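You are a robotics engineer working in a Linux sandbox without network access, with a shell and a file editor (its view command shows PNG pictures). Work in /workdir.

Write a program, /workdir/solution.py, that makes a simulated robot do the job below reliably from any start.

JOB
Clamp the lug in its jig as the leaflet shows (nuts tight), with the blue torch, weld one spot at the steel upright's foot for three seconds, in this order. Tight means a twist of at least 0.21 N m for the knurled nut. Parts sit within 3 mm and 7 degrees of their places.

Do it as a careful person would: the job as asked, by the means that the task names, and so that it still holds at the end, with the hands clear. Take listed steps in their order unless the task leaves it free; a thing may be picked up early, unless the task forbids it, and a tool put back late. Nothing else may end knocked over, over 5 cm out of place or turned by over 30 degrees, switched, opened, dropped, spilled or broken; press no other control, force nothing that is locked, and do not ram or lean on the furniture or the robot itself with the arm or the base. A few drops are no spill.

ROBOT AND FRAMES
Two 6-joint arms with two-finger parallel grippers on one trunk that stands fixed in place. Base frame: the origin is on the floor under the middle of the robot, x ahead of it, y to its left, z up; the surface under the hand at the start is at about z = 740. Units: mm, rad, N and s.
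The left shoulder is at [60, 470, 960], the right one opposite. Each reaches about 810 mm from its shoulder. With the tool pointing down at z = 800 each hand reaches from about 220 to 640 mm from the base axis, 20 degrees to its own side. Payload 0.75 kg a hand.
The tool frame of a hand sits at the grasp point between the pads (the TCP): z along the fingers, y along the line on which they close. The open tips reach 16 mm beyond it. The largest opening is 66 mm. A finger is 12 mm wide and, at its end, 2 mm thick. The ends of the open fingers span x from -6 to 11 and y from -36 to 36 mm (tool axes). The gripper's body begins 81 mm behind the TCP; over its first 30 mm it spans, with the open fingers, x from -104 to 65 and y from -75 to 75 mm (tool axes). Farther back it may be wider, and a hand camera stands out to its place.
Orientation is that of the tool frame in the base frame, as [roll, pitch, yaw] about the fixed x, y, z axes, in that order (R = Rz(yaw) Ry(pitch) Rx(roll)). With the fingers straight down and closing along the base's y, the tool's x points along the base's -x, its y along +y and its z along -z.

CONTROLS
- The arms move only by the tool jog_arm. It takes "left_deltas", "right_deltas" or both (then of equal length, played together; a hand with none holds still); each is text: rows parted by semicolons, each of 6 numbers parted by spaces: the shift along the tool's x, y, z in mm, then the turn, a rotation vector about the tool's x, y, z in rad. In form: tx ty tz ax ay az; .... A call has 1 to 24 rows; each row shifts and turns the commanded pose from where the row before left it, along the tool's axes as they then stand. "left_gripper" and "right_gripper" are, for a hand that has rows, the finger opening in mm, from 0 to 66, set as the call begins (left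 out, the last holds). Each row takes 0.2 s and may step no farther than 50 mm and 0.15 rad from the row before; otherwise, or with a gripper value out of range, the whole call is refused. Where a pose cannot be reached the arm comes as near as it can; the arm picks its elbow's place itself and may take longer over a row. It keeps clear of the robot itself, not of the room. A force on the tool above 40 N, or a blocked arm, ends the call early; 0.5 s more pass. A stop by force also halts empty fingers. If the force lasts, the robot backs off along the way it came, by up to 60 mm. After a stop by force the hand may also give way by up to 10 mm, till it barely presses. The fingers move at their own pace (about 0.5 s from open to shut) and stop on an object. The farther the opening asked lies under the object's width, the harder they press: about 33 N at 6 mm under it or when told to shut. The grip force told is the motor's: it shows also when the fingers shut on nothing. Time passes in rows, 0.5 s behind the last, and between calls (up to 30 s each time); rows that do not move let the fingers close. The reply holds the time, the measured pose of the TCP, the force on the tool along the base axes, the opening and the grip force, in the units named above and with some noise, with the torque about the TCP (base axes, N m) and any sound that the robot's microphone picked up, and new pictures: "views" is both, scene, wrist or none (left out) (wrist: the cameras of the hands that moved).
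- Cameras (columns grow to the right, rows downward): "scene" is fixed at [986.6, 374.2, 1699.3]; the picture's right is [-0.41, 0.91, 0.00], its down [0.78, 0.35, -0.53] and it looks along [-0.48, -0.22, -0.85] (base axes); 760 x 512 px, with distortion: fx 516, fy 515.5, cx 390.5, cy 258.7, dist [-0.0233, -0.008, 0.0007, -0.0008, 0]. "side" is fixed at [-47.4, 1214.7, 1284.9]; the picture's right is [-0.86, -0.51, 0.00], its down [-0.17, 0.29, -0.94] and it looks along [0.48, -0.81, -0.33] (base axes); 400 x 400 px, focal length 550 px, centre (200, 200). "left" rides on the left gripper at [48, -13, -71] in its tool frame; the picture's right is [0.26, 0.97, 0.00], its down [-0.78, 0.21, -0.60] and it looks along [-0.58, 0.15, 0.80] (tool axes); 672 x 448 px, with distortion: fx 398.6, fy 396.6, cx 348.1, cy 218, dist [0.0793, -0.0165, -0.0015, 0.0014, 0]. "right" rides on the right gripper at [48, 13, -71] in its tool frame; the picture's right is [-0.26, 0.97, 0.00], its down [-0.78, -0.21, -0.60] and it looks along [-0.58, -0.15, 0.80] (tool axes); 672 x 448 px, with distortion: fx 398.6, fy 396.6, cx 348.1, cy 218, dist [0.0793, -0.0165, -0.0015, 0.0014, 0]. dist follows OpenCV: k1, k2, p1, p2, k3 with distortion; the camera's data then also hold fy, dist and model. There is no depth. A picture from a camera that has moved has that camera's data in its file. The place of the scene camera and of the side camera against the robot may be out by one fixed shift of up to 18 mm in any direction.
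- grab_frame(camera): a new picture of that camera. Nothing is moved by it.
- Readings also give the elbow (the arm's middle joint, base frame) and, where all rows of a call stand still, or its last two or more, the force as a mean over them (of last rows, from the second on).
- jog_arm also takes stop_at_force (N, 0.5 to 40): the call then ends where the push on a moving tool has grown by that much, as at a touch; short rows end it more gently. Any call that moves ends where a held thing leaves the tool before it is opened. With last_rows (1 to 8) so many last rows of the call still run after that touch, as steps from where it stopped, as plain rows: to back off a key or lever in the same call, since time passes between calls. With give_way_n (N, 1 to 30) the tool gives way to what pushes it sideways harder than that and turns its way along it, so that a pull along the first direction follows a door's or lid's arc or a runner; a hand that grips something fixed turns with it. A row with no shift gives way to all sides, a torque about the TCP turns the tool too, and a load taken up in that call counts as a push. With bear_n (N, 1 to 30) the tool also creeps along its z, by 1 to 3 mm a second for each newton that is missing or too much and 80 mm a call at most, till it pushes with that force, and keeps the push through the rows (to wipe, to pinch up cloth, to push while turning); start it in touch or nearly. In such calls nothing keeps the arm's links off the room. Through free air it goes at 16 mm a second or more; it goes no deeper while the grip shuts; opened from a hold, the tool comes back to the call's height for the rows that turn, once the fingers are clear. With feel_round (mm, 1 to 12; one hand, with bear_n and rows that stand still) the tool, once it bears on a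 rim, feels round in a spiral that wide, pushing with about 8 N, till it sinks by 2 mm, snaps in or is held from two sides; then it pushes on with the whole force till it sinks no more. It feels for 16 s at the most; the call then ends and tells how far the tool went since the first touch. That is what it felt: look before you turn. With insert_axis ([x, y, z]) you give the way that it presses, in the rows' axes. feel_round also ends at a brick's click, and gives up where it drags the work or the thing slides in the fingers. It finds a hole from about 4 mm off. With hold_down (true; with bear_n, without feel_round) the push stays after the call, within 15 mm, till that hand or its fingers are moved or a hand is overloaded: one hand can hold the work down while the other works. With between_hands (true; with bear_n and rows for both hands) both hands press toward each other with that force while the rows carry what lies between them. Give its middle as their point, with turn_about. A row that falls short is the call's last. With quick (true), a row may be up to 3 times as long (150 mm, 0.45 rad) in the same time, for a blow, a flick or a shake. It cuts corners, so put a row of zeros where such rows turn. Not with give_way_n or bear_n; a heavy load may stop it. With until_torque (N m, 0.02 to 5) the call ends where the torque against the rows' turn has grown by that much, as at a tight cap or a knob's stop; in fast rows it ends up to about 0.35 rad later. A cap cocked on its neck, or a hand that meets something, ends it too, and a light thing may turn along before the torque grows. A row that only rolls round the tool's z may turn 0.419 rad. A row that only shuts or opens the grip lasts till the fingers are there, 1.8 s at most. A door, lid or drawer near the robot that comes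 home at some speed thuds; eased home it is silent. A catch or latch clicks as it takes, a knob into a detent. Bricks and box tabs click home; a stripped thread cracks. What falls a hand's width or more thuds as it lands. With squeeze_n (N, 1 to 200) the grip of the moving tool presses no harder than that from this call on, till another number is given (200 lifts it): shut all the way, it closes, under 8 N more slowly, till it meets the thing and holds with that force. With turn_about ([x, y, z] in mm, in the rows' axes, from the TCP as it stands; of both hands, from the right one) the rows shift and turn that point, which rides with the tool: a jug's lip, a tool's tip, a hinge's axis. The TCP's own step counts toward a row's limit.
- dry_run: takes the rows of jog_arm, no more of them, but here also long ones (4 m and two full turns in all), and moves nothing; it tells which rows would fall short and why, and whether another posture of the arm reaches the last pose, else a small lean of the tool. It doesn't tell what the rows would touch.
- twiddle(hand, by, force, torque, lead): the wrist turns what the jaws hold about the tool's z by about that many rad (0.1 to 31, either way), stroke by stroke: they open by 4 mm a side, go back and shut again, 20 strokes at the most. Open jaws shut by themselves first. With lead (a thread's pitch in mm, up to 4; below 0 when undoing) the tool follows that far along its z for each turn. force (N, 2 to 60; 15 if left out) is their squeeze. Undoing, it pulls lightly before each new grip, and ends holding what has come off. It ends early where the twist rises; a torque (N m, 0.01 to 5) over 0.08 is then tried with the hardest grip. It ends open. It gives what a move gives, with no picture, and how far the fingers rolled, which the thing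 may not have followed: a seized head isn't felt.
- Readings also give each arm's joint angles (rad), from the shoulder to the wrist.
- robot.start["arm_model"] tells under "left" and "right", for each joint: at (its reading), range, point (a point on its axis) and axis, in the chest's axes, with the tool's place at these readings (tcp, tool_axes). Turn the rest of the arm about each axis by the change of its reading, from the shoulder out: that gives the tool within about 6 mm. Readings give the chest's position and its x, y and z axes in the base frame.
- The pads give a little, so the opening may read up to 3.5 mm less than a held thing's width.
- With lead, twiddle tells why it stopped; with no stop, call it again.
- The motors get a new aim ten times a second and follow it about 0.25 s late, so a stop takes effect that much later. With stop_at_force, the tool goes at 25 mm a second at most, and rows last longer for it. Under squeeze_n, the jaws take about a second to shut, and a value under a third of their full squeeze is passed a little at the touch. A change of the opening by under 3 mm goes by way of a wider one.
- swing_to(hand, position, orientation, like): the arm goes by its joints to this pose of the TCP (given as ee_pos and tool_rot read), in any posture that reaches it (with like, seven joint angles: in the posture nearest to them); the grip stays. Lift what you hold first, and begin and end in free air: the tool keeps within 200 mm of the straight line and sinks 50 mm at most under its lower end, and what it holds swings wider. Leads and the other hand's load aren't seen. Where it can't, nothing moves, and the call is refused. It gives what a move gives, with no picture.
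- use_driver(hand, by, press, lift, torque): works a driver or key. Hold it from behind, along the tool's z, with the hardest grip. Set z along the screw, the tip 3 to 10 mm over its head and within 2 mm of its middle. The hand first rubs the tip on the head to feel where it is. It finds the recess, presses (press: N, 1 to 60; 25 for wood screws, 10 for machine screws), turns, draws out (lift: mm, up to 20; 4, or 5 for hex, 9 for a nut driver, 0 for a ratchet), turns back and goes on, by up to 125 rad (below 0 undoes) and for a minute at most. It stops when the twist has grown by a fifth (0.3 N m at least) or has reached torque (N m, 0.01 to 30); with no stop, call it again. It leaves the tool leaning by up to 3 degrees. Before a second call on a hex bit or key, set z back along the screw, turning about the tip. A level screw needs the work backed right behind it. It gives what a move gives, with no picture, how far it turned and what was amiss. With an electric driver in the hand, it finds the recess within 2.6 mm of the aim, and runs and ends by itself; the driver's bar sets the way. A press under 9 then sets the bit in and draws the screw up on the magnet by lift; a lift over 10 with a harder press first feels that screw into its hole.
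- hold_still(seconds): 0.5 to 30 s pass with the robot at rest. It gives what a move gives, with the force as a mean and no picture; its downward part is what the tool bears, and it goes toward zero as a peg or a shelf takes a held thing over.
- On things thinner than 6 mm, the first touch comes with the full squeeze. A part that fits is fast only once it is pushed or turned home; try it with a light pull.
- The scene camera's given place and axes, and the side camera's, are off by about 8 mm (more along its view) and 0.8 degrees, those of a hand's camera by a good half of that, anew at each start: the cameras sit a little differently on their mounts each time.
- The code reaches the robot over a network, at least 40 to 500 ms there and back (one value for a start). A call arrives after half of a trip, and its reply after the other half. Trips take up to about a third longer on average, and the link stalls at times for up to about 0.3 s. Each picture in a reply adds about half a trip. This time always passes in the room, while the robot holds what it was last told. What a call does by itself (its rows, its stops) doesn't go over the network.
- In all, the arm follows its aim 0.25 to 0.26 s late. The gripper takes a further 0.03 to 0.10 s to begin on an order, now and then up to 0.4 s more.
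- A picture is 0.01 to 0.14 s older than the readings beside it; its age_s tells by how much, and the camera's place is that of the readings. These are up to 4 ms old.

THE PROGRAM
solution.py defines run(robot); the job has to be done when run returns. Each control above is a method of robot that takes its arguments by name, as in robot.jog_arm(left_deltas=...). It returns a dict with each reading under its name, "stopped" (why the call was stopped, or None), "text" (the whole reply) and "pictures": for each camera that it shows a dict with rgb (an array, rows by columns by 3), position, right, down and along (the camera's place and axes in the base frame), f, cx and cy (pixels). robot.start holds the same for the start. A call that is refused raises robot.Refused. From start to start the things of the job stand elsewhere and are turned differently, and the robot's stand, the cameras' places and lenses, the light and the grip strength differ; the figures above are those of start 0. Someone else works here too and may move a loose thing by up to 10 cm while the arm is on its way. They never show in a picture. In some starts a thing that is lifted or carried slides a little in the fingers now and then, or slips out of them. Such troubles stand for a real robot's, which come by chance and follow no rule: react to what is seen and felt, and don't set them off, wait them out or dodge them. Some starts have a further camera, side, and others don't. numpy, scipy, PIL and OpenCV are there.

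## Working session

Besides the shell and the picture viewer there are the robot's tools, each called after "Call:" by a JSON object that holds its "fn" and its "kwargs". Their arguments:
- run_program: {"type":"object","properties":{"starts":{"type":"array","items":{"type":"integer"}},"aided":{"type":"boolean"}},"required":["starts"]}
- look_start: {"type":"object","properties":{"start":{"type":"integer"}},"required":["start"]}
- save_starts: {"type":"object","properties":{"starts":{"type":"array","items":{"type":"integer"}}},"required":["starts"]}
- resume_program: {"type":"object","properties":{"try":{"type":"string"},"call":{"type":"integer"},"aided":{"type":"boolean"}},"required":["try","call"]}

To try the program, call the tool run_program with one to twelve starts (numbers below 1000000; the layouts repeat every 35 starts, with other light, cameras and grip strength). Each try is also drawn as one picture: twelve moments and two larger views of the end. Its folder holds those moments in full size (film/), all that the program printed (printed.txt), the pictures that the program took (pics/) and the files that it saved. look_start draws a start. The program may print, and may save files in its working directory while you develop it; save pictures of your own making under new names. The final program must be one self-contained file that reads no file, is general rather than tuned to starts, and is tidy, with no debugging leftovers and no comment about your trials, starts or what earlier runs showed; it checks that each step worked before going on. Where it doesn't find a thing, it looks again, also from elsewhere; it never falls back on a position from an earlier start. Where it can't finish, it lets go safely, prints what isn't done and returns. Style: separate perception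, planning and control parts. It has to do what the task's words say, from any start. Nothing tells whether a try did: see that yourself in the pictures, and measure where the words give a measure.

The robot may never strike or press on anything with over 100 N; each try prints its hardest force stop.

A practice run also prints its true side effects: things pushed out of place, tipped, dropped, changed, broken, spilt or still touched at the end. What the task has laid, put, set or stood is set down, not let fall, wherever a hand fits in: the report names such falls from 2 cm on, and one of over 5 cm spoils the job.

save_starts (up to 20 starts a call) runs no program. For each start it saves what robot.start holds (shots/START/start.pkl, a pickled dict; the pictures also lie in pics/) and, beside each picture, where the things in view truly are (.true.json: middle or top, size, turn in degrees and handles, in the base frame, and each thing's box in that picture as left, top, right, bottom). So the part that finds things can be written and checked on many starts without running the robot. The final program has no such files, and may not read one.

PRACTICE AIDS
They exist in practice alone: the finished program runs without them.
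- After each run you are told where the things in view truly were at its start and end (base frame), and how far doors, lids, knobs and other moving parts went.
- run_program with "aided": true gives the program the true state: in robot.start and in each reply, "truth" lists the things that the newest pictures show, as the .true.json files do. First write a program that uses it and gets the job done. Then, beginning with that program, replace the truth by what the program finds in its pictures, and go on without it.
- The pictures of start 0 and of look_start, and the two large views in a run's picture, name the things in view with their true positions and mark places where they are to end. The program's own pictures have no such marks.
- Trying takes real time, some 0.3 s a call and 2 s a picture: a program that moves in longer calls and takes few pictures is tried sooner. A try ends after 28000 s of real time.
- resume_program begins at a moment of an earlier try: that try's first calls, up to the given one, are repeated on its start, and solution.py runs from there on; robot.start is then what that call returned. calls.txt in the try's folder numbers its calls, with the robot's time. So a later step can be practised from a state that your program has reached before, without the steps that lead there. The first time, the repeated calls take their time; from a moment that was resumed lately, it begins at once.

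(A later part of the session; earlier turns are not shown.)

```bash
cd /workdir; cat src/g_plan.py
```

```text
# ======================================================================================
# Planning: hand poses and the room around them
# ======================================================================================

OPEN = 66.0
STANDOFF = 13.0  # from the nozzle to the corner
LEANS = np.array([0, 10, 20, 28, 35, 41, 45, 49, 55, 62, 70, 80, 90])
TABLE_EDGE = -185.0  # its x on the robot's side
MOVE_COST = 1.5  # of taking a thing and setting it down, on top of the strain at both ends


class Trouble(Exception):
    """A step that did not work, or that can't be done."""


def hand_at(heading, lean, flipped):
    """The tool pose that pinches at the origin, its fingers leaning from straight down toward a heading.

    A flipped hand has its camera on the heading's side.
    """
    return rz(heading) @ ry(180 - lean) @ rz(180 * flipped) @ pose(-PAD)


def backed(tools, mm):
    return tools @ shift(z=-mm)


def opening_for(pinch):
    return min(OPEN, pinch.width + 14)


@functools.cache
def grasps_of(kind):
    """The tool's poses on a thing, and the pinch of each."""
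    hands = np.array([hand_at(0, lean, flipped) for lean in np.union1d(LEANS, -LEANS) for flipped in (0, 1)])
    return np.vstack([pinch.frame @ hands for pinch in kind.pinches]), np.repeat(kind.pinches, len(hands))


def hand_points(gap):
    """Points on the outside of a hand, in the tool frame."""
    finger = [np.linspace(FINGER[a], FINGER[b], 5) for a, b in FINGER_LINES[1:2] + FINGER_LINES[3:5]]
    finger += [[(25, 8, -49), (25, 28, -49), (-30, 8, -63), (-30, 30, -63)]]
    half = np.vstack([np.vstack(finger) + [0, gap / 2, 0], HAND_BODY, [(x, 42 + gap / 2, -81) for x in (22, -35)]])
    return np.vstack([half, half * [1, -1, 1]])


def room_at(points, things):
    """How far points are from the nearest of the things, up to 50 mm."""
    room = np.full(points.shape[:-1], 50.0)
    for thing in things:
        near = np.linalg.norm(points - thing.place[:3, 3], axis=-1) < thing.shape.size + 50
        for prism in thing.shape.prisms if near.any() else ():
            room[near] = np.minimum(room[near], prism.distance(apply(inv(thing.place @ prism.place), points[near])))
    return room


def clearance(tools, gap, things):
    """For each tool pose, the room between the hand and the table, the things or the work area's bounds.

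    Parts of the hand far from the fingertips count as nearer than they are.
    """
    local = hand_points(gap)
    points = apply_each(tools, local)
    x, y, z = np.moveaxis(points, -1, 0)
    tips = apply_each(tools, PAD[None])
    far_bound = np.maximum(140, tips[..., 0] + 60 - 0.5 * tips[..., 2].clip(50)) + 0.3 * z
    near_bound = WORK_AREA[0, 0] - (z - 120).clip(0, 100)
    room = np.min([z, room_at(points, things), y - WORK_AREA[0, 1], far_bound - x, x - near_bound], 0)
    return (room - 0.06 * np.linalg.norm((local - PAD)[:, ::2], axis=1)).min(-1)


def arm_balls(arm, postures, gap):
    """Balls (x, y, z, radius) that hold the hand and the forearm, for each posture."""
    finger = np.array([(3, 2, 10, 8), (2, 6, -10, 14), (0, 13, -35, 22), (0, 20, -62, 30)]) + [0, gap / 2, 0, 0]
    half = np.vstack([finger, (-5, 45, -100, 35)])
    local = np.vstack([half, half * [1, -1, 1, 1], (52, 0, -82, 30), (-82, 0, -112, 42)]
                      + [(0, 0, z, 45) for z in (-110, -155, -200)])
    tools, elbows = arm.calibration.limbs(postures)
    hand = apply_each(tools, local[:, :3])
    forearm = hand[..., -1:, :] + (elbows[..., None, :] - hand[..., -1:, :]) * np.linspace(0.2, 1, 5)[:, None]
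    centres = np.concatenate([hand, forearm], -2)
    return np.concatenate([centres, np.r_[local[:, 3], [42] * 5][:, None] + 0 * centres[..., :1]], -1)


def room_between(a, b):
    """The room between two sets of balls."""
    a, b = a[..., :, None, :], b[..., None, :, :]
    return (np.linalg.norm(a[..., :3] - b[..., :3], axis=-1) - a[..., 3] - b[..., 3]).min((-1, -2))


def within_reach(arm, tool):
    """The posture for a tool pose, drawn in toward the shoulder where the elbow would be nearly straight."""
    tools, elbow = arm.calibration.limbs(arm.calibration.rough_joints(tool)[0])
    inward = unit((elbow - backed(tools, arm.chain.links[2])[:3, 3]) * [1, 1, 0])
    postures = arm.calibration.rough_joints(np.array([pose(inward * mm) @ tool for mm in range(0, 200, 5)]))[0]
    return postures[np.argmax((postures[:, 2] > 0.42) & (postures[:, 1] < Chain.LEAN))].clip(Chain.LOW, Chain.HIGH)


def rest_posture(arm):
    """Drawn back before its own shoulder, out of the other arm's way."""
    return np.array([0.0, -0.12, 2.0, 0.0, 1.26, np.clip(arm.wanted[5], -2.6, 2.6)])


def eye_poses(arm, target, elevations, distances, things=(), floor=TALLEST):
    """Tool poses from which an arm's camera sees a point: the poses, their postures and the joints' margins."""
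    tools = []
    for azimuth, elevation, distance, flipped in itertools.product(range(0, 360, 15), elevations, distances, (0, 1)):
        tool = hand_at(azimuth + 180, 90 - elevation + (22 if flipped else -22), flipped)
        tool[:3, 3] = target + apply(rz(azimuth) @ ry(-elevation), (distance, 0, 0)) - tool[:3, :3] @ arm.mount[:3, 3]
        tools.append(tool)
    postures, margins = arm.calibration.rough_joints(tools := np.array(tools))
    good = (margins > 0.12) & (apply_each(tools, hand_points(OPEN))[..., 2].min(1) > floor)
    good[good] = clearance(tools[good], OPEN, things) > 20
    return tools[good], postures[good], margins[good]


# ======================================================================================
# Planning: the steps of the job
# ======================================================================================

@dataclass
class Move:
    """One arm takes a thing with a grasp (the tool's pose on it) and sets it down at a goal."""
    cost: float
    arm: object = None
    thing: Thing = None
    grasp: np.ndarray = None
    pinch: Pinch = None  # without one the thing is held askew, and may turn in the fingers
    goal: np.ndarray = None
    final: bool = False


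def best(moves):
    return min(moves, key=lambda move: move.cost, default=Move(np.inf))


def strain(arm, tools, rise):
    """How hard it is for an arm to work at each tool pose, to come down on it from `rise`, and to see what it does."""
    margin = arm.calibration.margin(tools)
    near = tools[margin > 0]
    margin[margin > 0] = arm.calibration.margin(near, backed(near, 35), shift(z=rise) @ near)
    level_gaze = 1 + tools[..., 2, :3] @ arm.mount[:3, 2]
    return np.where(margin > 0, 0.1 / (margin.clip(0, 0.3) + 0.02) + 0.25 * level_gaze + abs(tools[..., 2, 1]), np.inf)


def cheapest_way(strains, costs):
    """The way of a thing from place 0 to place 1, given the strain of each grasp (columns) at each place (rows).

    Gives its cost, its places and its first grasp.
    """
    left = np.where(np.arange(len(strains)) == 1, 0, np.inf)
    for _ in range(5):
        onward = strains + left[:, None]
        totals = strains + onward.min(0) + costs
        left = np.minimum(left, totals.min(1))
    way = [0]
    while way[-1] != 1 and left[0] < np.inf:
        way.append(onward[:, totals[way[-1]].argmin()].argmin())
    return left[0], way, totals[0].argmin()


class Planner:
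    def __init__(self, bench, arms):
        self.bench, self.arms = bench, arms

    def route(self, arm, end):
        """The postures on an arm's way to another: up, over the things, and down."""
        ends = arm.calibration.limbs(np.array([arm.wanted, end]))[0]
        local = hand_points(OPEN)
        if arm.held:
            local = np.vstack([local, apply(arm.hold, arm.held.shape.corners)])
        lowest = apply_each(ends, local)[..., 2].min(1)
        for height in range(70, 260, 20):
            stops = [within_reach(arm, shift(z=height - low) @ tool) if low < height else q
                     for low, tool, q in zip(lowest, ends, (arm.wanted, end))]
            points = apply_each(arm.calibration.limbs(np.linspace(*stops, 20))[0], local)
            if np.all(points[..., 2] > self.bench.skyline(points, arm.held) + 30):
                break
        return stops + [end]

    def overlook(self, arm, target, distance):
        """A posture from which the arm looks down on a point as steeply as it can, if there is one."""
        tools, postures, margins = eye_poses(arm, target, (88, 75, 62, 50), (distance,))
        steepness = (apply_each(tools, arm.mount[None, :3, 3])[:, 0, 2] - target[2]) / distance
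        scores = steepness + 0.3 * margins.clip(0, 0.3) - 0.04 * np.abs(postures - arm.q).sum(1)
        return postures[scores.argmax()] if len(scores) else None

    def around(self, arm, thing):
        """Three postures from which the arm sees a thing from different sides, the steepest last."""
        tools, postures, _ = eye_poses(arm, thing.middle, (80, 60, 42), (170, 210, 260), self.bench.things, 50)
        if not len(tools):
            return []
        cameras = apply_each(tools, arm.mount[None, :3, 3])[:, 0]
        hidden = [any(t.hides(camera, thing.middle[None]) for t in self.bench.besides(thing)) for camera in cameras]
        ways, costs = unit(cameras - thing.middle), np.linalg.norm(cameras - thing.middle, axis=1) / 400 + hidden
        chosen = [np.argmin(costs - ways[:, 2])]
        for _ in range(2):
            chosen.append(np.argmin(costs + (ways @ ways[chosen].T).max(1)))
        return postures[chosen[::-1]]

    def front_view(self, arm, whim):
        """A posture from which the arm sees the upright with both gussets before it."""
        tools, postures, _ = eye_poses(arm, CORNER + [0, 10, 15], (35, 45, 55), (190, 220), self.bench.things, 80)
        ways = unit(apply_each(tools, arm.mount[None, :3, 3])[:, 0] - CORNER)
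        return postures[np.argmax(ways @ unit([-0.6, 1, 1]) + CHANCE.uniform(0, whim, len(ways)))]

    def lesson(self, arm):
        """The posture from which a sighting of the jig would teach the arm's calibration most."""
        sure = bool(arm.calibration.sightings)
        _, postures, margins = eye_poses(arm, (0, 0, JIG_TOP), (80, 68, 56, 45), (230, 260) if sure else (300,))
        postures = postures[margins > min(0.25, np.median(margins))]
        doubts = np.array([arm.calibration.doubt(q) for q in postures]) @ [1, 3] * sure
        return postures[np.argmax(np.log(doubts + 1) - 0.12 * np.abs(postures - arm.q).sum(1))]

    def viewpoint(self, helper, worker, tools, gap, target, side):
        """A posture from which the helper sees `target`, a thing, while the worker takes the poses `tools`.

        It should look along `side`, as the worker's own camera can't.
        """
        things = self.bench.besides(worker.held) + [target]
        points = apply(target.place, target.shape.edges[::1 + len(target.shape.edges) // 60, :3] * [1, 1, 0.6])
        middle = CORNER if target.kind is TORCH else target.place[:3, 3]
        eyes, postures, margins = eye_poses(helper, middle, (25, 38, 52), (190, 240, 300), things, 0)
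        busy = arm_balls(worker, worker.calibration.rough_joints(np.array(tools))[0], gap).reshape(-1, 4)
        cameras = apply_each(eyes, helper.mount[None, :3, 3])[:, 0]
        distances = np.linalg.norm(cameras - middle, axis=1)
        scores = (0.5 + np.abs(unit(cameras - middle) @ side)) * (190 / distances) * (0.7 + margins.clip(0, 0.3))
        options = []
        for k in np.argsort(-scores):
            if len(options) < 25 and room_between(arm_balls(helper, postures[k], OPEN), busy) > 25:
                stops = [helper.wanted] + self.route(helper, postures[k])
                way = np.vstack([np.linspace(a, b, 6) for a, b in itertools.pairwise(stops)])
                if room_between(arm_balls(helper, way, OPEN), busy).min() > 20:
                    free = hand_blocks(cameras[k], points - cameras[k], tools[0], gap, HAND_HULLS) > 1
                    for thing in self.bench.besides(worker.held):
                        free &= ~thing.hides(cameras[k], points)
                    options.append((scores[k] * free.mean() ** 2, k))
        return postures[max(options)[1]] if options else None

    def _strains(self, kind, places, things=None, tilt=0.1):
        """For each place, twin, arm and grasp, the strain; with `things`, also that of a tight fit between them."""
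        grasps, pinches = grasps_of(kind)
        tools = (places[:, None] @ np.array(kind.twins))[:, :, None] @ grasps
        apt = (tools[..., 2, 2] < -0.4) & (abs(tools[..., 2, 1]) < tilt)
        strains = np.full(apt.shape + (2,), np.inf, np.float32)
        strains[apt] = np.stack([strain(arm, tools[apt], kind.entry + 25) for arm in self.arms], -1)
        for pinch in kind.pinches if things else ():
            apt = np.isfinite(strains.min(-1)) & (pinches == pinch)
            room = np.min([clearance(backed(tools[apt], mm), gap, things)
                           for mm, gap in ((0, pinch.width), (0, opening_for(pinch)), (25, opening_for(pinch)))], 0)
            strains[apt] += np.where(room > 0, 0.15 * (2.5 - room).clip(0), np.inf)[:, None]
        return np.concatenate([strains[..., 0], strains[..., 1]], -1)

    def _free_spots(self, thing, rests):
        """Poses in which a thing could rest on the table beside the jig."""
        cells = np.moveaxis(np.mgrid[-400:400:4, -400:400:4, 8:60:20], 0, -1)
        free = (room_at(cells, self.bench.besides(thing)) > 9).all(-1) & (cells[..., 0, 0] > TABLE_EDGE + 10)
        spots = pose(CHANCE.uniform((-140, -200, 0), (80, 300, 0), (20000, 3))) @ rz(CHANCE.uniform(0, 360, 20000))
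        spots = spots @ CHANCE.choice(np.array([thing.shape.resting(rest) for rest in rests]), len(spots))
        for point in itertools.product(*np.linspace(thing.shape.corners.min(0), thing.shape.corners.max(0), 6).T):
            spots = spots[free[tuple(np.round(apply_each(spots, np.array([point]))[:, 0, :2].T / 4 + 100).astype(int))]]
        return spots[:int(2000 * len(rests) / len(thing.kind.twins) ** 0.6)]

    def _first_move(self, thing, seat, spots, whim):
        """The first move of the cheapest way to the seat, which may lead over the spots."""
        kind, others = thing.kind, self.bench.besides(thing)
        (grasps, pinches), places = grasps_of(kind), np.array([thing.place, seat, *spots])
        checked = {0: self._strains(kind, places[:1], others, 0.7)[0],
                   1: self._strains(kind, seat @ rz([0, -40] if kind is NUT else [0]), others).max(0) * 2}
        strains = np.vstack([self._strains(kind, places[k:k + 50]).min(1) for k in range(0, len(places), 50)])
        costs = np.tile([pinch.cost for pinch in pinches], 2) + MOVE_COST + CHANCE.uniform(0, whim, 2 * len(grasps))
        while True:
            strains[list(checked)] = [row.min(0) for row in checked.values()]
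            cost, way, choice = cheapest_way(strains, costs)
            if cost == np.inf or len(checked) > 300:
                return Move(np.inf)
            if set(way) <= set(checked):
                break
            checked |= {k: self._strains(kind, places[k:k + 1], others)[0] for k in way if k not in checked}
        here, there = (kind.twins[checked[k][:, choice].argmin()] for k in way[:2])
        side, k = divmod(choice, len(grasps))
        return Move(cost, self.arms[side], thing, here @ grasps[k], pinches[k], places[way[1]] @ there @ inv(here),
                    way[1] == 1)

    def put_aside(self, arm, thing, grasp):
        """The move that sets a thing down nearby, the same way up, where it is easy to take again."""
        rests = [rest @ twin for rest in thing.kind.rests for twin in thing.kind.twins]
        spots = self._free_spots(thing, [max(rests, key=lambda rest: rest[2, :3] @ thing.place[2, :3])])[:600]
        costs = strain(arm, spots @ grasp, 40) + np.linalg.norm(spots[:, :3, 3] - thing.place[:3, 3], axis=1) / 500
        costs[clearance(shift(z=3) @ spots @ grasp, OPEN, self.bench.besides(thing)) < 0] = np.inf
        costs += [self._strains(thing.kind, spot @ rz([-30, 30])).min((1, 2)).mean().clip(0, 9) if cost < np.inf else 0
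                  for spot, cost in zip(spots, costs)]
        return Move(costs.min(), arm, thing, grasp, None, spots[costs.argmin()])

    def _tug(self, arm, thing, whim):
        """A move that brings a thing nearer which no hand can take squarely."""
        skews, leans, flips = np.array(list(itertools.product(range(-40, 41, 5), [*LEANS, *-LEANS], (0, 1)))).T
        grasps = np.array([pinch.frame @ hand_at(skews, leans, flips) for pinch in thing.kind.pinches if pinch.width < 35])
        costs = strain(arm, thing.place @ grasps, 40) + abs(skews) / 25 + CHANCE.uniform(0, whim, grasps.shape[:2])
        costs += np.linalg.norm(apply_each(grasps, PAD[None])[..., 0, :] - thing.shape.middle, axis=-1) / 15
        costs[clearance(thing.place @ grasps, OPEN, self.bench.besides(thing)) < 0] = np.inf
        move = self.put_aside(arm, thing, grasps.reshape(-1, 4, 4)[costs.argmin()])
        move.cost += costs.min()
        return move

    def next_move(self, things, seat, whim):
        """How to bring one of the things to the seat, or else to a spot from where that is easier.

        Up to `whim` is added at random to the cost of each grasp, so that one that failed isn't tried for ever.
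        """
        kind = things[0].kind
        move = best(self._first_move(thing, seat, [], whim) for thing in things)
        for rests, bearable in ((kind.rests[:1], 6), (kind.rests, 16)):
            if move.cost > bearable:
                move = best([move] + [self._first_move(t, seat, self._free_spots(t, rests), whim) for t in things])
        if move.cost == np.inf and kind is CLAMP:
            move = best(self._tug(arm, thing, whim) for thing in things for arm in self.arms)
        if move.cost == np.inf:
            raise Trouble(f"no hand can bring the {kind.name} to its seat")
        return move

    def strokes(self, nut):
        """The arm, and the hand's poses on the nut, for the longest clockwise stroke."""
        options, headings = [], np.arange(360, -360, -6)
        for arm, lean, flipped in itertools.product(self.arms, LEANS[LEANS < 60], (0, 1)):
            grasps = shift(z=8) @ hand_at(headings, lean, flipped)
            tools = shift(*nut.place[:2, 3], PLATE_TOP + 12) @ grasps
            postures, margins = arm.calibration.rough_joints(tools)
            good = (margins > 0.07) & (np.abs(postures - np.roll(postures, 1, 0)).max(1) < 0.4)
            good &= clearance(tools, opening_for(NUT.pinches[0]), self.bench.besides(nut)) > 1.5
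            for run in np.split(np.arange(len(headings)), np.flatnonzero(~good)):
                spare = max(0, len(run) - 26) // 2
                options.append((min(len(run) - 2, 24) * (1 - lean / 110), arm, grasps[run[1 + spare:len(run) - spare]]))
        score, arm, grasps = max(options, key=lambda option: option[0])
        if score < 1:
            raise Trouble("no hand can turn the nut")
        return arm, grasps

    def weld(self, torch, whim):
        """The move that aims the torch at the corner, and the other hand's pose on the torch's trigger."""
        pinch, = TORCH.pinches
        holds = np.array([pinch.frame @ hand_at(0, lean, flipped) for lean in (0, 15, 30) for flipped in (0, 1)])
        squeezes = np.array([shift(4, 0, 1) @ rz(heading) @ rx(90) @ hand_at(0, 90, flipped)
                             for heading in (-115, -100, -85, -70) for flipped in (0, 1)])
        others, options = self.bench.besides(torch), []
        for yaw, pitch, roll in itertools.product(range(30, 151, 10), (0, 10, 20), range(-50, 51, 10)):
            place = pose(CORNER) @ rz(yaw) @ ry(pitch) @ rx(roll) @ pose(-apply(NOZZLE, (0, 0, STANDOFF)))
            aim = (place @ NOZZLE)[:3, 2]
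            askew = 0.4 * abs(aim[0]) + 0.01 * abs(bearing(aim[1:]) + 45)
            for holder, other in itertools.permutations(self.arms) if askew < 0.3 else ():
                reach = np.minimum(holder.calibration.margin(place @ holds, torch.place @ holds)[:, None],
                                   other.calibration.margin(place @ squeezes, backed(place @ squeezes, 70)))
                if reach.max() > 0:
                    balls = [arm_balls(arm, arm.calibration.rough_joints(place @ grasps)[0], gap)
                             for arm, grasps, gap in ((holder, holds, pinch.width), (other, squeezes, OPEN))]
                    room = np.minimum(room_between(balls[0][:, None], balls[1][None]) / 14,
                                      clearance(place @ squeezes, OPEN, others) / 25)
                    ease = np.minimum(reach / 0.25, room).clip(None, 1)
                    costs = np.where(ease > 0.2, 1 - ease + askew + 0.1 * squeezes[:, 0, 0], np.inf)
                    i, j = np.unravel_index(costs.argmin(), costs.shape)
                    options.append((Move(costs[i, j] + CHANCE.uniform(0, whim), holder, torch, holds[i], pinch, place), squeezes[j]))
        if best(move for move, _ in options).cost == np.inf:
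            raise Trouble("the hands can't work the torch at the corner")
        return min(options, key=lambda option: option[0].cost)


def sweep(side):
    """Points that cover the work area, those on one side (the sign of y) first."""
    half = [(-20, 190), (-20, 430), (-130, 480), (-130, 300), (-130, 130), (120, 130), (120, 300), (120, 480)]
    return [(x, y * side) for x, y in half] + [(0, 0)] + [(x, -y * side) for x, y in half]


def sweep_from(point):
    """A point, others around it, and then the whole work area."""
    return [point[:2], *circle(*point[:2], 150, 4), *sorted(sweep(1), key=lambda xy: np.linalg.norm(xy - point[:2]))]
```

```bash
cd /workdir; cat tmp/track.py; cat al.py; grep -n "TORCH\|NOZZLE\|CRADLE\|STAND" src/b_shapes.py; R=021:3 T="blue torch" A=376 python3 - < tmp/track.py | head -40
```

```text
from al import *
import os
L=loadlog(os.environ['R']); last={}
for e in L:
    for t in e['reply'].get('truth',[]):
        if t['name'].endswith(os.environ['T']):
            k=(t['centre'],t.get('yaw'),t.get('tilt'))
            if not any(np.abs(np.array(k[0])-l[0]).max()<=1 and abs(wrap(k[1]-l[1]))<=2 and abs(k[2]-l[2])<=1 for l in last.values()) and e['n']>=int(os.environ.get('A',0)): print(e['n'],e['name'],*k); last[len(last)]=k
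from dev import *
from viz import *
from tile import tile
import time
for _f in sorted(glob.glob('/workdir/src/[a-z]_*.py'))+['/workdir/dbg/rec.py']: exec(compile(open(_f).read(),_f,'exec'))
def pic(p):
    p=dict(p); p['rgb']=cv2.imread(p['file'])[:,:,::-1]; return p
def start(s): return pickle.load(open(f'/workdir/shots/{s}/start.pkl','rb'))
def things(s):
    out={}
    for f in sorted(glob.glob(f'/workdir/shots/{s}/pics/*.true.json')):
        for t in json.load(open(f))['things']: out[t['name'],tuple(t['centre'])]=t
    return list(out.values())
_s=start(0); CAL={h:Calibration(Chain(_s['arm_model'][h],_s['chest position'])) for h in('left','right')}
def state(run,n): 
    return _U(open(glob.glob(rundir(run)+f'/state_{n:04d}_*')[0],'rb')).load()
exec('def adjust'+open('/workdir/ba.py').read().split('def adjust')[1])

class FakeArm:
    def __init__(s,h,origin):
        s.hand=h; s.chain=CAL[h].chain; s.calibration=Calibration(s.chain); s.calibration.origin=np.array(origin,float); s.mount=told_mount(h); s.wanted=np.zeros(6); s.q=s.wanted=rest_posture(s); s.held=None; s.gap=66
def fake(n):
    th=things(n); to=[t for t in th if t['name']=='blue torch'][0]; J=np.array([to['centre'][0]-20,round(to['centre'][1],-1)+280,740]); b=Bench()
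    for t in th:
        k={'slotted plate':BOARD,'strap clamp':CLAMP,'knurled nut':NUT,'blue torch':TORCH}.get(t['name'])
        if k:
            T=shift(*(np.array(t['centre'])-J)[:2])@rz(t['yaw'])@{BOARD:shift(0,50),TORCH:rz(180)@shift(-45)}.get(k,np.eye(4)); f=Frame(T); b.things+=[Thing(m,f,l) for m,l in SETS[k]]
    b.surveyed=True
    return b,Planner(b,[FakeArm(h,J) for h in('left','right')]),J
8:NOZZLE = shift(84) @ ry(135) @ shift(z=71.5)  # the nozzle's mouth on the torch, with z pointing out of it
9:CRADLE = shift(z=76)  # the torch in its stand
67:                 Prism(circle(0, 0, 17.9), -44, -14, place=NOZZLE, top=0),
68:                 Prism(circle(0, 0, 13.9), -3, 0, place=NOZZLE, foot=0))
101:STAND = Kind("stand", stand_shape())
122:TORCH = Kind("torch", torch_shape(), tint=(-0.32, -0.46), entry=17, pinches=[Pinch(shift(-45, 0, -5), 32)])
127:        TORCH: [(TORCH, shift(45) @ CRADLE), (STAND, shift(45))],
376 jog_arm [515.0, -311.0, 796.0] -90.0 0
380 jog_arm [512.0, -311.0, 825.0] -90.0 1
381 jog_arm [366.0, -153.0, 900.0] -103.0 80
382 jog_arm [364.0, -150.0, 879.0] -103.0 80
383 jog_arm [364.0, -148.0, 862.0] -103.0 80
389 jog_arm [362.0, -149.0, 860.0] -103.0 80
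392 jog_arm [363.0, -148.0, 895.0] -102.0 80
393 jog_arm [514.0, -324.0, 851.0] -90.0 39
394 jog_arm [519.0, -323.0, 830.0] -91.0 26
395 jog_arm [517.0, -320.0, 816.0] -91.0 19
397 jog_arm [514.0, -315.0, 810.0] -89.0 1
399 jog_arm [517.0, -313.0, 804.0] -89.0 2
401 jog_arm [514.0, -312.0, 799.0] -89.0 2
430 jog_arm [513.0, -313.0, 824.0] -90.0 1
431 jog_arm [397.0, -152.0, 909.0] -143.0 46
432 jog_arm [374.0, -143.0, 881.0] -120.0 66
433 jog_arm [374.0, -144.0, 865.0] -120.0 66
437 jog_arm [377.0, -131.0, 856.0] -131.0 58
445 jog_arm [379.0, -131.0, 885.0] -131.0 57
446 jog_arm [512.0, -312.0, 881.0] -87.0 2
447 jog_arm [512.0, -312.0, 858.0] -86.0 2
448 jog_arm [514.0, -312.0, 841.0] -86.0 1
450 jog_arm [512.0, -315.0, 816.0] -86.0 3
452 jog_arm [513.0, -313.0, 814.0] -86.0 4
454 jog_arm [515.0, -313.0, 810.0] -88.0 5
455 jog_arm [516.0, -314.0, 796.0] -90.0 0
484 jog_arm [515.0, -314.0, 824.0] -90.0 0
485 jog_arm [399.0, -153.0, 908.0] -143.0 46
486 jog_arm [373.0, -143.0, 883.0] -119.0 68
487 jog_arm [373.0, -143.0, 867.0] -119.0 68
494 swing_to [374.0, -144.0, 865.0] -119.0 68
496 jog_arm [377.0, -142.0, 900.0] -119.0 68
497 jog_arm [510.0, -337.0, 862.0] -86.0 45
498 jog_arm [514.0, -336.0, 840.0] -91.0 32
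499 jog_arm [516.0, -333.0, 827.0] -92.0 24
501 jog_arm [515.0, -317.0, 807.0] -91.0 2
503 jog_arm [518.0, -315.0, 804.0] -91.0 2
505 jog_arm [516.0, -309.0, 797.0] -91.0 1
538 jog_arm [516.0, -311.0, 823.0] -90.0 1
539 jog_arm [388.0, -158.0, 890.0] -145.0 41
```

```bash
cd /workdir; cat src/b_shapes.py; ls runs/021_start3 | grep "v038\|v037\|v069\|v070"
```

```text
# ======================================================================================
# The things of the job. Each frame has z up and its origin on the face that the thing rests on.
# ======================================================================================

JIG_TOP = 20.0
PLATE_TOP = JIG_TOP + 8.0
STUD_X, STUD_TOP = 73.7, JIG_TOP + 27.5
NOZZLE = shift(84) @ ry(135) @ shift(z=71.5)  # the nozzle's mouth on the torch, with z pointing out of it
CRADLE = shift(z=76)  # the torch in its stand


def block(x, y, length, width, z0, z1, **trust):
    return Prism(rectangle(x, y, length, width), z0, z1, **trust)


def peg(x, y, diameter, flat, z0, z1):
    """A pin whose chamfer leaves a flat top."""
    return [Prism(circle(x, y, diameter), z0, z1 - 0.8, top=0, foot=0.3, sides=0.6),
            Prism(circle(x, y, flat), z1 - 0.8, z1, foot=0, sides=0)]


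def jig_shape():
    prisms = [block(0, 0, 249.6, 129.6, 0, JIG_TOP - 0.9, foot=0.4)]
    for end in (-1, 1):
        prisms += peg(48 * end, -19, 7.6, 6.2, JIG_TOP, JIG_TOP + 7)
        prisms += peg(STUD_X * end, 0, 7.7, 6.4, JIG_TOP, STUD_TOP)
        prisms += peg(98 * end, 0, 5.9, 4.8, PLATE_TOP, JIG_TOP + 18.7)
        prisms += [block(98 * end, 0, 23.0, 25.2, JIG_TOP, PLATE_TOP - 0.2, foot=0.4)]
        prisms += [Prism(circle(112.3 * end, y, 10.2), JIG_TOP, JIG_TOP + 3.6, top=0.5, foot=0, sides=0)
                   for y in (-52.4, 52.4)]
    return Shape(*prisms)


def board_shape():
    return Shape(block(0, 0, 190, 190, 0, 7.7), block(0, 45, 190, 80, 7.7, 16.2),
                 *[block(x, -50, 8, 70, 7.7, 20, top=0.5, foot=0.3) for x in (-35, 35)])


def plate_shape():
    holes = [circle(x, -19, 8.6) for x in (-48, 48)] + [rectangle(x, 12, 6.6, 16.6) for x in (-25, 25)]
    return Shape(Prism(rectangle(0, 0, 120, 58), 0, 8, holes + [rectangle(0, -6, 40.6, 6.6)], foot=0.5))


def gusset_shape():
    outline = [(-15, 0), (-8, 0), (-8, -7.4), (8, -7.4), (8, 0), (15, 0), (15, 9.8), (-5, 36.2), (-15, 36.2)]
    return Shape(Prism(outline, -3, 3, place=rz(90) @ rx(90)))


def upright_shape():
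    arc = np.radians(np.linspace(21, 159, 13))
    side = np.array([(20, -7.4), (20, 0), (35, 0), (35, 11.8)])
    outline = np.vstack([side, 21.8 * np.c_[np.cos(arc), np.sin(arc)] + [0, 42.4], side[::-1] * [-1, 1]])
    return Shape(Prism(outline, -3, 3, [circle(0, 43.2, 16.3)], rx(90)))


def torch_shape():
    """The torch's origin lies on the handle's axis under the trigger, and x points to the nozzle."""
    def rounded(size, radius):
        return np.vstack([circle(x, y, 2 * radius, phase=180 + 90 * k)[:7]
                          for k, (x, y) in enumerate(rectangle(0, 0, size - 2 * radius, size - 2 * radius))])
    return Shape(Prism(rounded(32, 8.6), -107, 15, place=ry(90), top=0, foot=0),
                 Prism(rounded(24, 4), -112, 20, place=ry(90), top=0.3, foot=0.3, sides=0),
                 block(0, 0, 35.3, 15.6, 16, 22.4, sides=0),
                 Prism(circle(0, 0, 18), -141, -113, place=ry(90), top=0, foot=0, sides=0),
                 Prism(circle(0, 0, 21.8), 21, 37.6, place=ry(90), foot=0),
                 Prism(circle(0, 0, 11.8), 37.6, 80, place=ry(90), top=0),
                 Prism(circle(0, 0, 17.9), -44, -14, place=NOZZLE, top=0),
                 Prism(circle(0, 0, 13.9), -3, 0, place=NOZZLE, foot=0))


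def stand_shape():
    side = np.array([(22, 4.7), (22, 62), (28.4, 76.4), (24.2, 76.4), (17.5, 62), (17.5, 60)])
    fork = np.vstack([side, side[::-1] * [-1, 1]])
    return Shape(block(-41.5, 0, 137.6, 68.6, 0, 4.7, foot=0.5),
                 *[Prism(fork, x - 4, x + 4, place=rz(90) @ rx(90), top=0.5, foot=0.5) for x in (-92.2, 10.8)])


@dataclass(eq=False)
class Pinch:
    """A way to hold a thing: the fingertips meet along the y axis of a frame, and come from its upper half."""
    frame: np.ndarray
    width: float
    cost: float = 0.0


@dataclass(eq=False)
class Kind:
    name: str
    shape: Shape
    tint: tuple = None  # the logarithms of red over green and of green over blue
    pinches: tuple = ()
    rests: tuple = (shift(),)  # the attitudes in which it stays on a table, the upright one first
    twins: tuple = (shift(),)  # turns that leave it the same
    entry: float = 0.0  # how high above its seat it meets its pins or its slot
    caught: float = 0.0  # from what height on these guide it
    depth: float = 0.0  # to what height it sinks by itself
    aside: float = 0.0  # how far along y it keeps off its neighbours on the way down


JIG = Kind("jig", jig_shape())
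STAND = Kind("stand", stand_shape())
BOARD = Kind("board", board_shape(), tint=(0.18, 0.29))
PLATE = Kind("plate", plate_shape(), entry=7, caught=6.7, twins=(shift(), shift(z=8) @ ry(180)),
             pinches=[Pinch(shift(x, 0, 6.5), 58, abs(x) / 30) for x in (0, -25, 25)])
CLAMP = Kind("clamp", Shape(Prism(rectangle(0, 0, 62, 22), 0, 12, [circle(-4, 0, 9), circle(20, 0, 7)])),
             tint=(0.8, 0.1), entry=19.5, caught=11.3, twins=(shift(), shift(z=12) @ rx(180)),
             rests=(shift(), rx(90), ry(90), ry(-90)),
             pinches=[Pinch(shift(x, 0, z), 22, abs(x) / 150) for x, z in ((0, 7), (-12, 9), (-23, 9), (20, 9))]
             + [Pinch(shift(z=7) @ rz(90), 62, 2), Pinch(shift(z=6) @ rx(90), 12)])
NUT = Kind("nut", Shape(Prism(circle(0, 0, 29.0), 6, 18, [circle(0, 0, 9.2)]),
                        Prism(circle(0, 0, 16.4), 0, 6, [circle(0, 0, 9.2)], top=0)),
           tint=(0.16, 0.66), entry=8, caught=7, depth=6, twins=rz(np.arange(0, 360, 15)),
           rests=(shift(), ry(90), ry(180), ry(44)),
           pinches=[Pinch(shift(z=10.5) @ rx(side), 29.5) for side in (0, 180)])
UPRIGHT = Kind("upright", upright_shape(), entry=7.3, caught=4, aside=-4,
               twins=(shift(), rz(180)), rests=(shift(), rx(90)),
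               pinches=[Pinch(shift(z=56), 6), Pinch(shift(0, 0.9, 48) @ rz(90), 46, 4),
                        Pinch(shift(0, 3.6, 46) @ rz(90), 46, 4.1)])
GUSSET = Kind("gusset", gusset_shape(), entry=7.3, caught=4, aside=9, rests=(shift(), ry(90), ry(-90), rx(90)),
              pinches=[Pinch(shift(0, -3, 16) @ rz(90), 6)]
              + [Pinch(shift(x, 0, 5), 30, 4 + abs(x) / 30) for x in (-3.6, -0.9, 0.9, 3.6)])
TORCH = Kind("torch", torch_shape(), tint=(-0.32, -0.46), entry=17, pinches=[Pinch(shift(-45, 0, -5), 32)])

# What stands together at the start. The first of each set is found by its colour, which lies around the set's origin.
SETS = {BOARD: [(BOARD, shift()), (PLATE, shift(0, -50, 20)), (UPRIGHT, shift(-60, 45, 16.6) @ rz(90)),
                (GUSSET, shift(0, 45.5, 16.6)), (GUSSET, shift(60, 45.5, 16.6))],
        TORCH: [(TORCH, shift(45) @ CRADLE), (STAND, shift(45))],
        CLAMP: [(CLAMP, shift())],
        NUT: [(NUT, shift())]}

# The leaflet: each part and its seat on the jig, in order.
LEAFLET = [(PLATE, shift(z=JIG_TOP)),
           (CLAMP, shift(STUD_X + 4, 0, PLATE_TOP)), (CLAMP, rz(180) @ shift(STUD_X + 4, 0, PLATE_TOP)),
           (NUT, shift(STUD_X, 0, PLATE_TOP + 12)), (NUT, shift(-STUD_X, 0, PLATE_TOP + 12)),
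           (UPRIGHT, shift(0, -6, PLATE_TOP)),
           (GUSSET, shift(25, 12.3, PLATE_TOP)), (GUSSET, shift(-25, 12.3, PLATE_TOP))]
CORNER = np.array([0.0, -9.0, PLATE_TOP])  # the upright's foot, on the side without gussets

v0371a_torch.png
v0373a_torch.png
v0386a_torch.png
v0386a_watch.png
v0386b_torch.png
v0386b_watch.png
v0702a_watch.png
v0702b_watch.png
```

```bash
cd /workdir; ls runs/021_start3/film; ls runs/021_start4/film; grep -n "^38[0-9]\|^43[0-9]" runs/021_start3/calls.txt | cut -c1-100 | head -30
```

```text
00_0s.png
01_40s.png
02_85s.png
03_148s.png
04_213s.png
05_304s.png
06_422s.png
07_577s.png
08_759s.png
09_939s.png
10_1099s.png
11_1272s.png
00_0s.png
01_26s.png
02_78s.png
03_103s.png
04_155s.png
05_195s.png
06_284s.png
07_354s.png
08_497s.png
09_616s.png
10_806s.png
11_874s.png
380:380 633.9 s jog_arm
381:381 638.6 s jog_arm
382:382 640.1 s jog_arm
383:383 641.9 s jog_arm
384:384 646.9 s jog_arm
385:385 647.1 s grab_frame
386:386 647.3 s grab_frame
387:387 652.9 s jog_arm
388:388 654.2 s jog_arm
389:389 658.0 s jog_arm
430:430 728.5 s jog_arm
431:431 732.9 s jog_arm
432:432 734.4 s jog_arm
433:433 736.0 s jog_arm
434:434 740.8 s jog_arm
435:435 741.0 s grab_frame
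436:436 741.2 s grab_frame
437:437 747.5 s jog_arm
438:438 747.6 s grab_frame
439:439 747.9 s grab_frame
```

View /workdir/runs/021_start3/film.png

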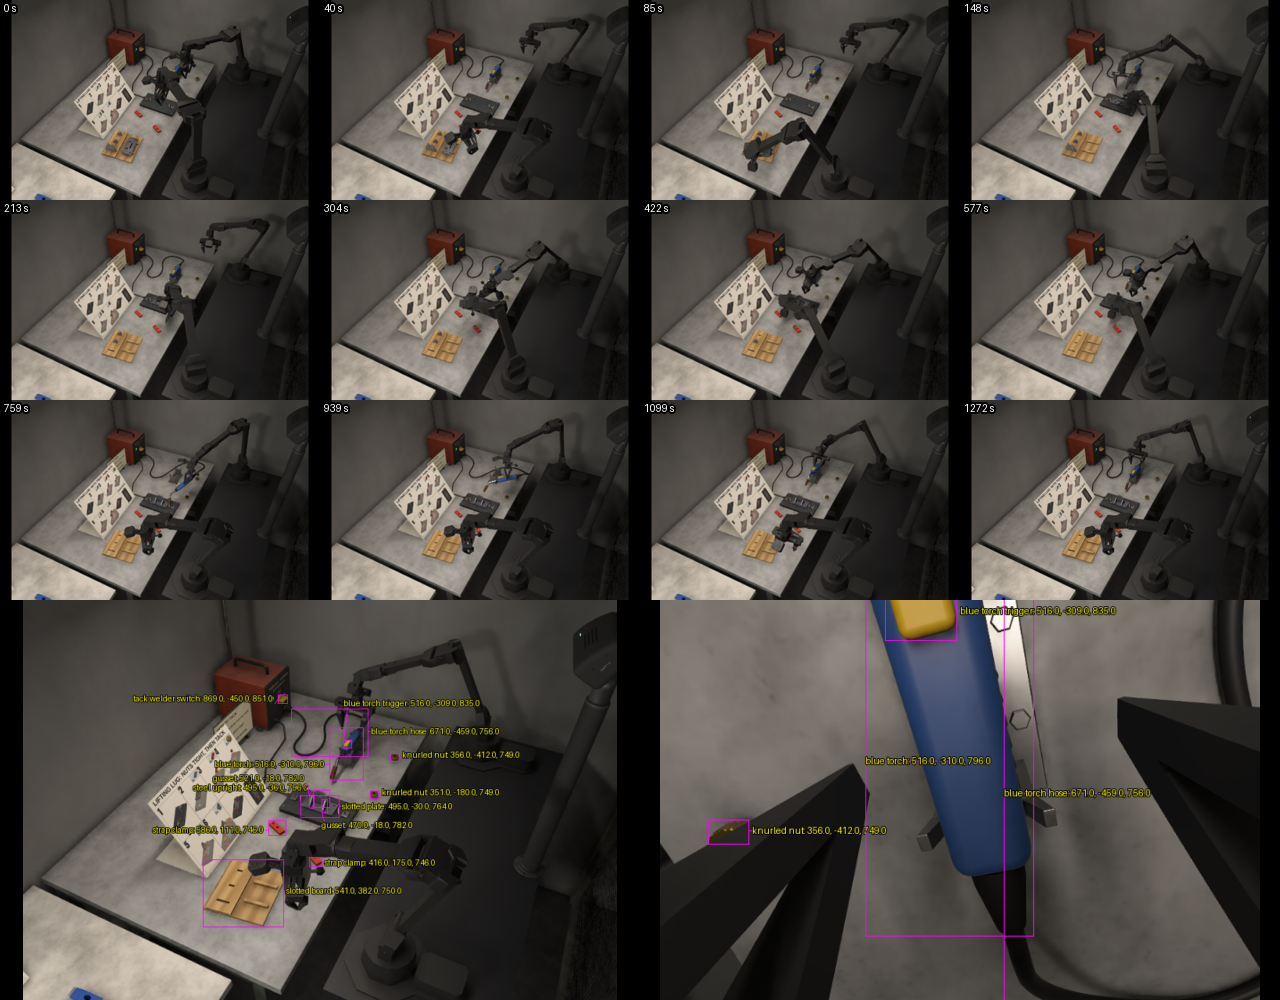

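```bash
cd /workdir; python3 - <<'E'
import cv2,numpy as np
ims=[cv2.imread(f) for f in ['runs/021_start3/film/08_759s.png','runs/021_start3/film/09_939s.png','runs/021_start4/film/09_616s.png','runs/021_start4/film/10_806s.png']]
print(ims[0].shape)
h,w=ims[0].shape[:2]
c=[cv2.resize(im[int(.08*h):int(.68*h),int(.3*w):int(.85*w)],(700,480),interpolation=cv2.INTER_CUBIC) for im in ims]
o=np.vstack([np.hstack(c[:2]),np.hstack(c[2:])]); o=(255*(o/255.)**0.7).astype(np.uint8)
cv2.imwrite('tmp/a.png',o)
E
```

```text
(400, 640, 3)
```

View /workdir/tmp/a.png

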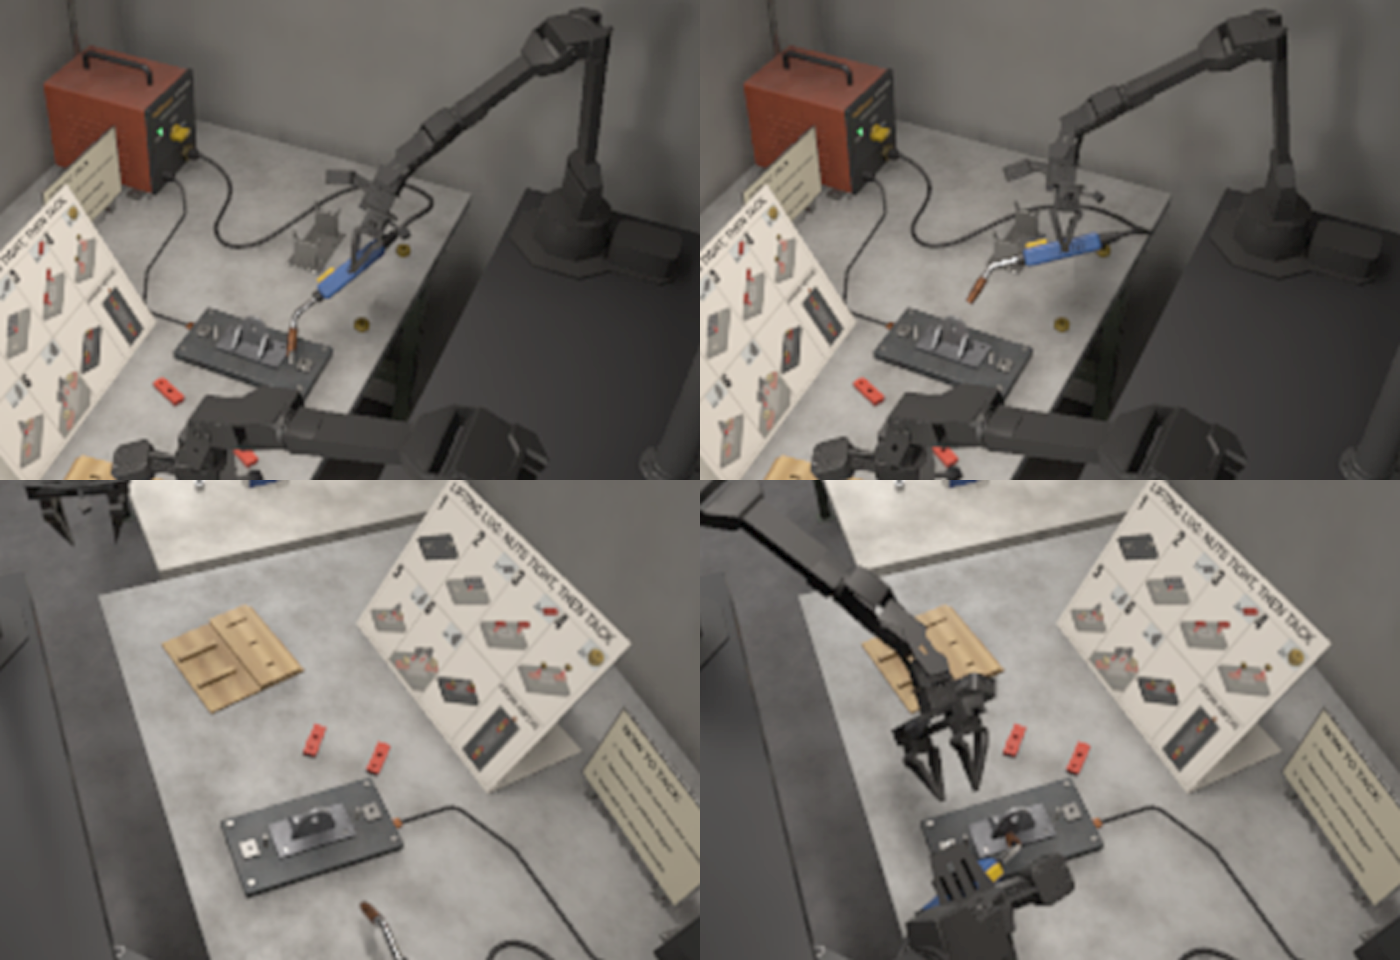

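```bash
cd /workdir; sed -n 1,40p src/d_hand.py; W=170 ./pr 021:10 100 230
```

```text
# ======================================================================================
# Perception: the hands in the pictures
# ======================================================================================

PAD = np.array([3.0, 0.0, 14.0])  # where the fingertips pinch, in the tool frame
# Corners of the finger on the tool's +y side, with the gripper shut (tool frame).
FINGER = dict(tip=(8.0, 0.1, 16.8), tip_back=(-1.7, -0.1, 16.3), tip_out=(7.8, 1.8, 17.0), root=(18.3, 6.4, -37.7),
              root_out=(18.1, 23.6, -33.3), root_back=(-22.1, 5.5, -40.7), window=(1.8, 1.9, -0.8),
              window_front=(10.0, 6.4, -43.5), window_back=(-12.3, 5.7, -40.7))
FINGER_LINES = [("tip", "tip_back"), ("tip_back", "root_back"), ("tip", "tip_out"), ("tip_out", "root_out"),
                ("tip", "root"), ("window", "window_front"), ("window", "window_back")]
FINGER_HULLS = [ConvexHull(points).equations for points in (
    [*FINGER.values(), (-1.7, 1.8, 16.3), (-30, 7.5, -63), (-30, 30, -63), (10, 8, -63), (10, 30, -63)],
    [(x, y, z) for x, z in circle(15.5, -49.0, 19.6, 12) for y in (7.3, 28.0)] + [(18, 6.4, -37), (18, 25, -37)])]
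HAND_BODY = np.array([(x, y, z) for y in (0, 22) for x, z in (
    (40, -66), (58, -66), (65, -81), (-65, -88), (-105, -96), (-114, -116), (-35, -200), (35, -200), (35, -140))]
    + [(22, 52, -81), (-35, 52, -81)], float)
HAND_HULLS = FINGER_HULLS + [ConvexHull(HAND_BODY - [0, 15, 0]).equations]


def finger_outline(gap):
    def corner(name, side):
        return (np.array(FINGER[name]) + [0, gap / 2, 0]) * [1, side, 1]
    return Shape(lines=[(corner(a, side), corner(b, side)) for a, b in FINGER_LINES for side in (-1, 1)])


def hand_blocks(eye, rays, tool, gap, hulls):
    """How many times its length each ray goes from the eye before it meets a hand."""
    rays = (rays @ tool[:3, :3]).astype(np.float32)
    depths = np.full(len(rays), View.FAR, np.float32)
    for planes, side in itertools.product(hulls, (-1, 1)):
        origin = apply(inv(tool), eye) * [1, side, 1] - [0, gap / 2, 0]
        enters, leaves = np.zeros(len(rays), np.float32), np.full(len(rays), View.FAR, np.float32)
        for plane in planes:
            rate = rays @ np.float32(plane[:3] * [1, side, 1]) + 1e-9
            depth = -np.float32(plane[:3] @ origin + plane[3]) / rate
            np.maximum(enters, depth, out=enters, where=rate < 0)
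            np.minimum(leaves, depth, out=leaves, where=rate > 0)
        np.minimum(depths, enters, out=depths, where=enters < leaves)
101 gripped 5.6 [-0.1 0.12 -0.71 0.04 0.34 -0.22]
== checkpoint taken call 102 t=223
110 watch left moved [0.2 0.3 0.09 -0.12 -0.11 -0.1] [0.88 249, 0.85 503, 0.72 122] F [-1.7 3.9 -0.1]
110 watch right moved [-0.55 -0.37 -0.73 -0.39 0.06 -0.25] [0.73 383, 0.80 908, 0.81 205] F [-1. -0.6 1.4]
110 upright [-1.13 -7.92 56.09 0.24 0.45 -0.25] slip [0.03 -0.03 -0.47 -0.26 -0.24 -0.25] TRUE [-1. -8. 84.] 0.0 0
111 TROUBLE the upright slipped out of the fingers
== checkpoint trouble call 111 t=252
128 choose upright [-14.56 -3.04 52.51 -10.32 18.91 -2.94] [0.31 102, 0.24 227, 0.38 155] [-3.8 -2.8 -2.5 -2.3 -2.4 -4.1 -2.4 -3. -3.5 -3.6 -3.3] TRUE [-7. 42. 28.] -15.0
130 choose upright [-20.33 14.58 -4.9 0.43 -2.08 165.61] [0.85 60] [3. 1.7 3.2 1.5 2.9 2.5 3.5 2. 2.4 2.1] TRUE [-7. 42. 28.] -15.0 102
138 choose upright [-14.77 35.73 -5.53 38.53 4.96 -8.34] [0.45 69, 0.63 72, 0.31 104] [-1. -0.9 -0.6 -1.4 -1.2 0.7 -0.4 -1.6 -1. -1.7 -0.7] TRUE [-7. 42. 28.] -15.0 102
140 choose upright [-15.38 15.77 30.67 17.63 131.74 105.95] [0.80 169] [5.2 1.9 2.3 2.2 1.1 1.4 3.4 1.8 1.9 1.7] TRUE [-7. 42. 28.] -15.0 102
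147 choose upright [-15.04 15.29 33.57 13.17 130.43 104.65] [0.91 239, 0.77 254, 0.91 171] [9.6 11.8 11.3 2.2 0.6 2.3 -0.7 2.8 0.1 1.5 0.2] TRUE [-7. 42. 28.] -15.0 102
== checkpoint recovered call 147 t=353
147 MOVE upright left final 7.1 pinch 2 head -100 lean 40 camz -0.6 -> head -90 lean 62 camz 0.9
150 locate upright [-15.16 13.19 33.95 13.19 130.29 105.05] moved [-0.12 -2.1 0.38 0.28 0.08 0.09] 0.86 178 0.86 178 TRUE [-7. 42. 28.] -15.0 102
152 locate upright [-15.31 14.06 34.61 13.25 130.42 104.77] moved [-0.15 0.87 0.66 -0.2 -0. -0.09] 0.86 260 0.86 260 TRUE [-7. 42. 28.] -15.0 102
157 gripped 0.0 [-0.63 0.09 0.28 -0.19 0.03 0.25]
157 TROUBLE the fingers missed the upright
== checkpoint trouble call 157 t=377
169 choose upright [-18.76 -1.15 30.04 17.57 117.47 117.65] [0.85 218, 0.84 216, 0.90 173] [-4.8 11.4 2.4 0.7 -0.6 6.4 0.6 -1. 0.1 0.1 -1.4] TRUE [-9. 25. 31.] -18.0 90
== checkpoint recovered call 169 t=404
169 MOVE upright left final 7.1 pinch 1 head -107 lean 45 camz -0.7 -> head -90 lean 45 camz 0.7
172 locate upright [-18.54 -2.12 31.29 17.36 117.76 117.61] moved [0.22 -0.98 1.25 -0.16 0.03 0.22] 0.87 181 0.87 181 TRUE [-9. 25. 31.] -18.0 90
174 locate upright [-18.66 -2.21 31.57 17.7 117.77 117.59] moved [-0.12 -0.09 0.27 0.02 0.18 -0.15] 0.77 208 0.77 208 TRUE [-9. 25. 31.] -18.0 90
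187 gripped 0.0 [1.24 0.1 -0.08 -0.04 0.07 -0.1]
187 TROUBLE the fingers missed the upright
== checkpoint trouble call 187 t=431
199 choose upright [6.95 27.22 -22.91 -49.98 -3.59 172.19] [0.41 34, 0.55 41, 0.61 38] [-6.5 1.4 -0.8 -1.1 -1. -1.7 -2.1 -2.2 -3.7 -0.2 -2.1] TRUE [-18. -14. 31.] -8.0 90
202 choose upright [-21.74 -42.8 26.54 5.03 118.3 125.94] [0.84 148] [5.4 3.9 3.2 3.2 3.1 2.1 2.9 1.4 0.6 -0.] TRUE [-18. -14. 31.] -8.0 90
210 choose upright [-22.22 -42.41 30.3 7.91 123.41 122.76] [0.78 226, 0.89 185, 0.85 184] [5.2 10.7 4.3 -0.2 1.6 -1.2 0.5 2.7 -1.6 -1. -1.1] TRUE [-18. -14. 31.] -8.0 90
== checkpoint recovered call 210 t=488
210 MOVE upright left final 7.6 pinch 2 head -97 lean 45 camz 0.7 -> head -90 lean 45 camz -0.7
214 locate upright [-21.97 -42.2 30.15 7.94 123.49 122.83] moved [0.24 0.21 -0.15 0. 0.09 0.07] 0.91 155 0.91 155 TRUE [-18. -14. 31.] -8.0 90
216 locate upright [-21.85 -41.81 30.84 8.01 123.76 122.6] moved [0.12 0.39 0.7 -0.23 0.07 -0.01] 0.91 183 0.91 183 TRUE [-18. -14. 31.] -8.0 90
224 gripped 0.0 [-1.31 0.18 -0.19 -0.18 -0.48 0.22]
224 TROUBLE the fingers missed the upright
== checkpoint trouble call 224 t=517
```

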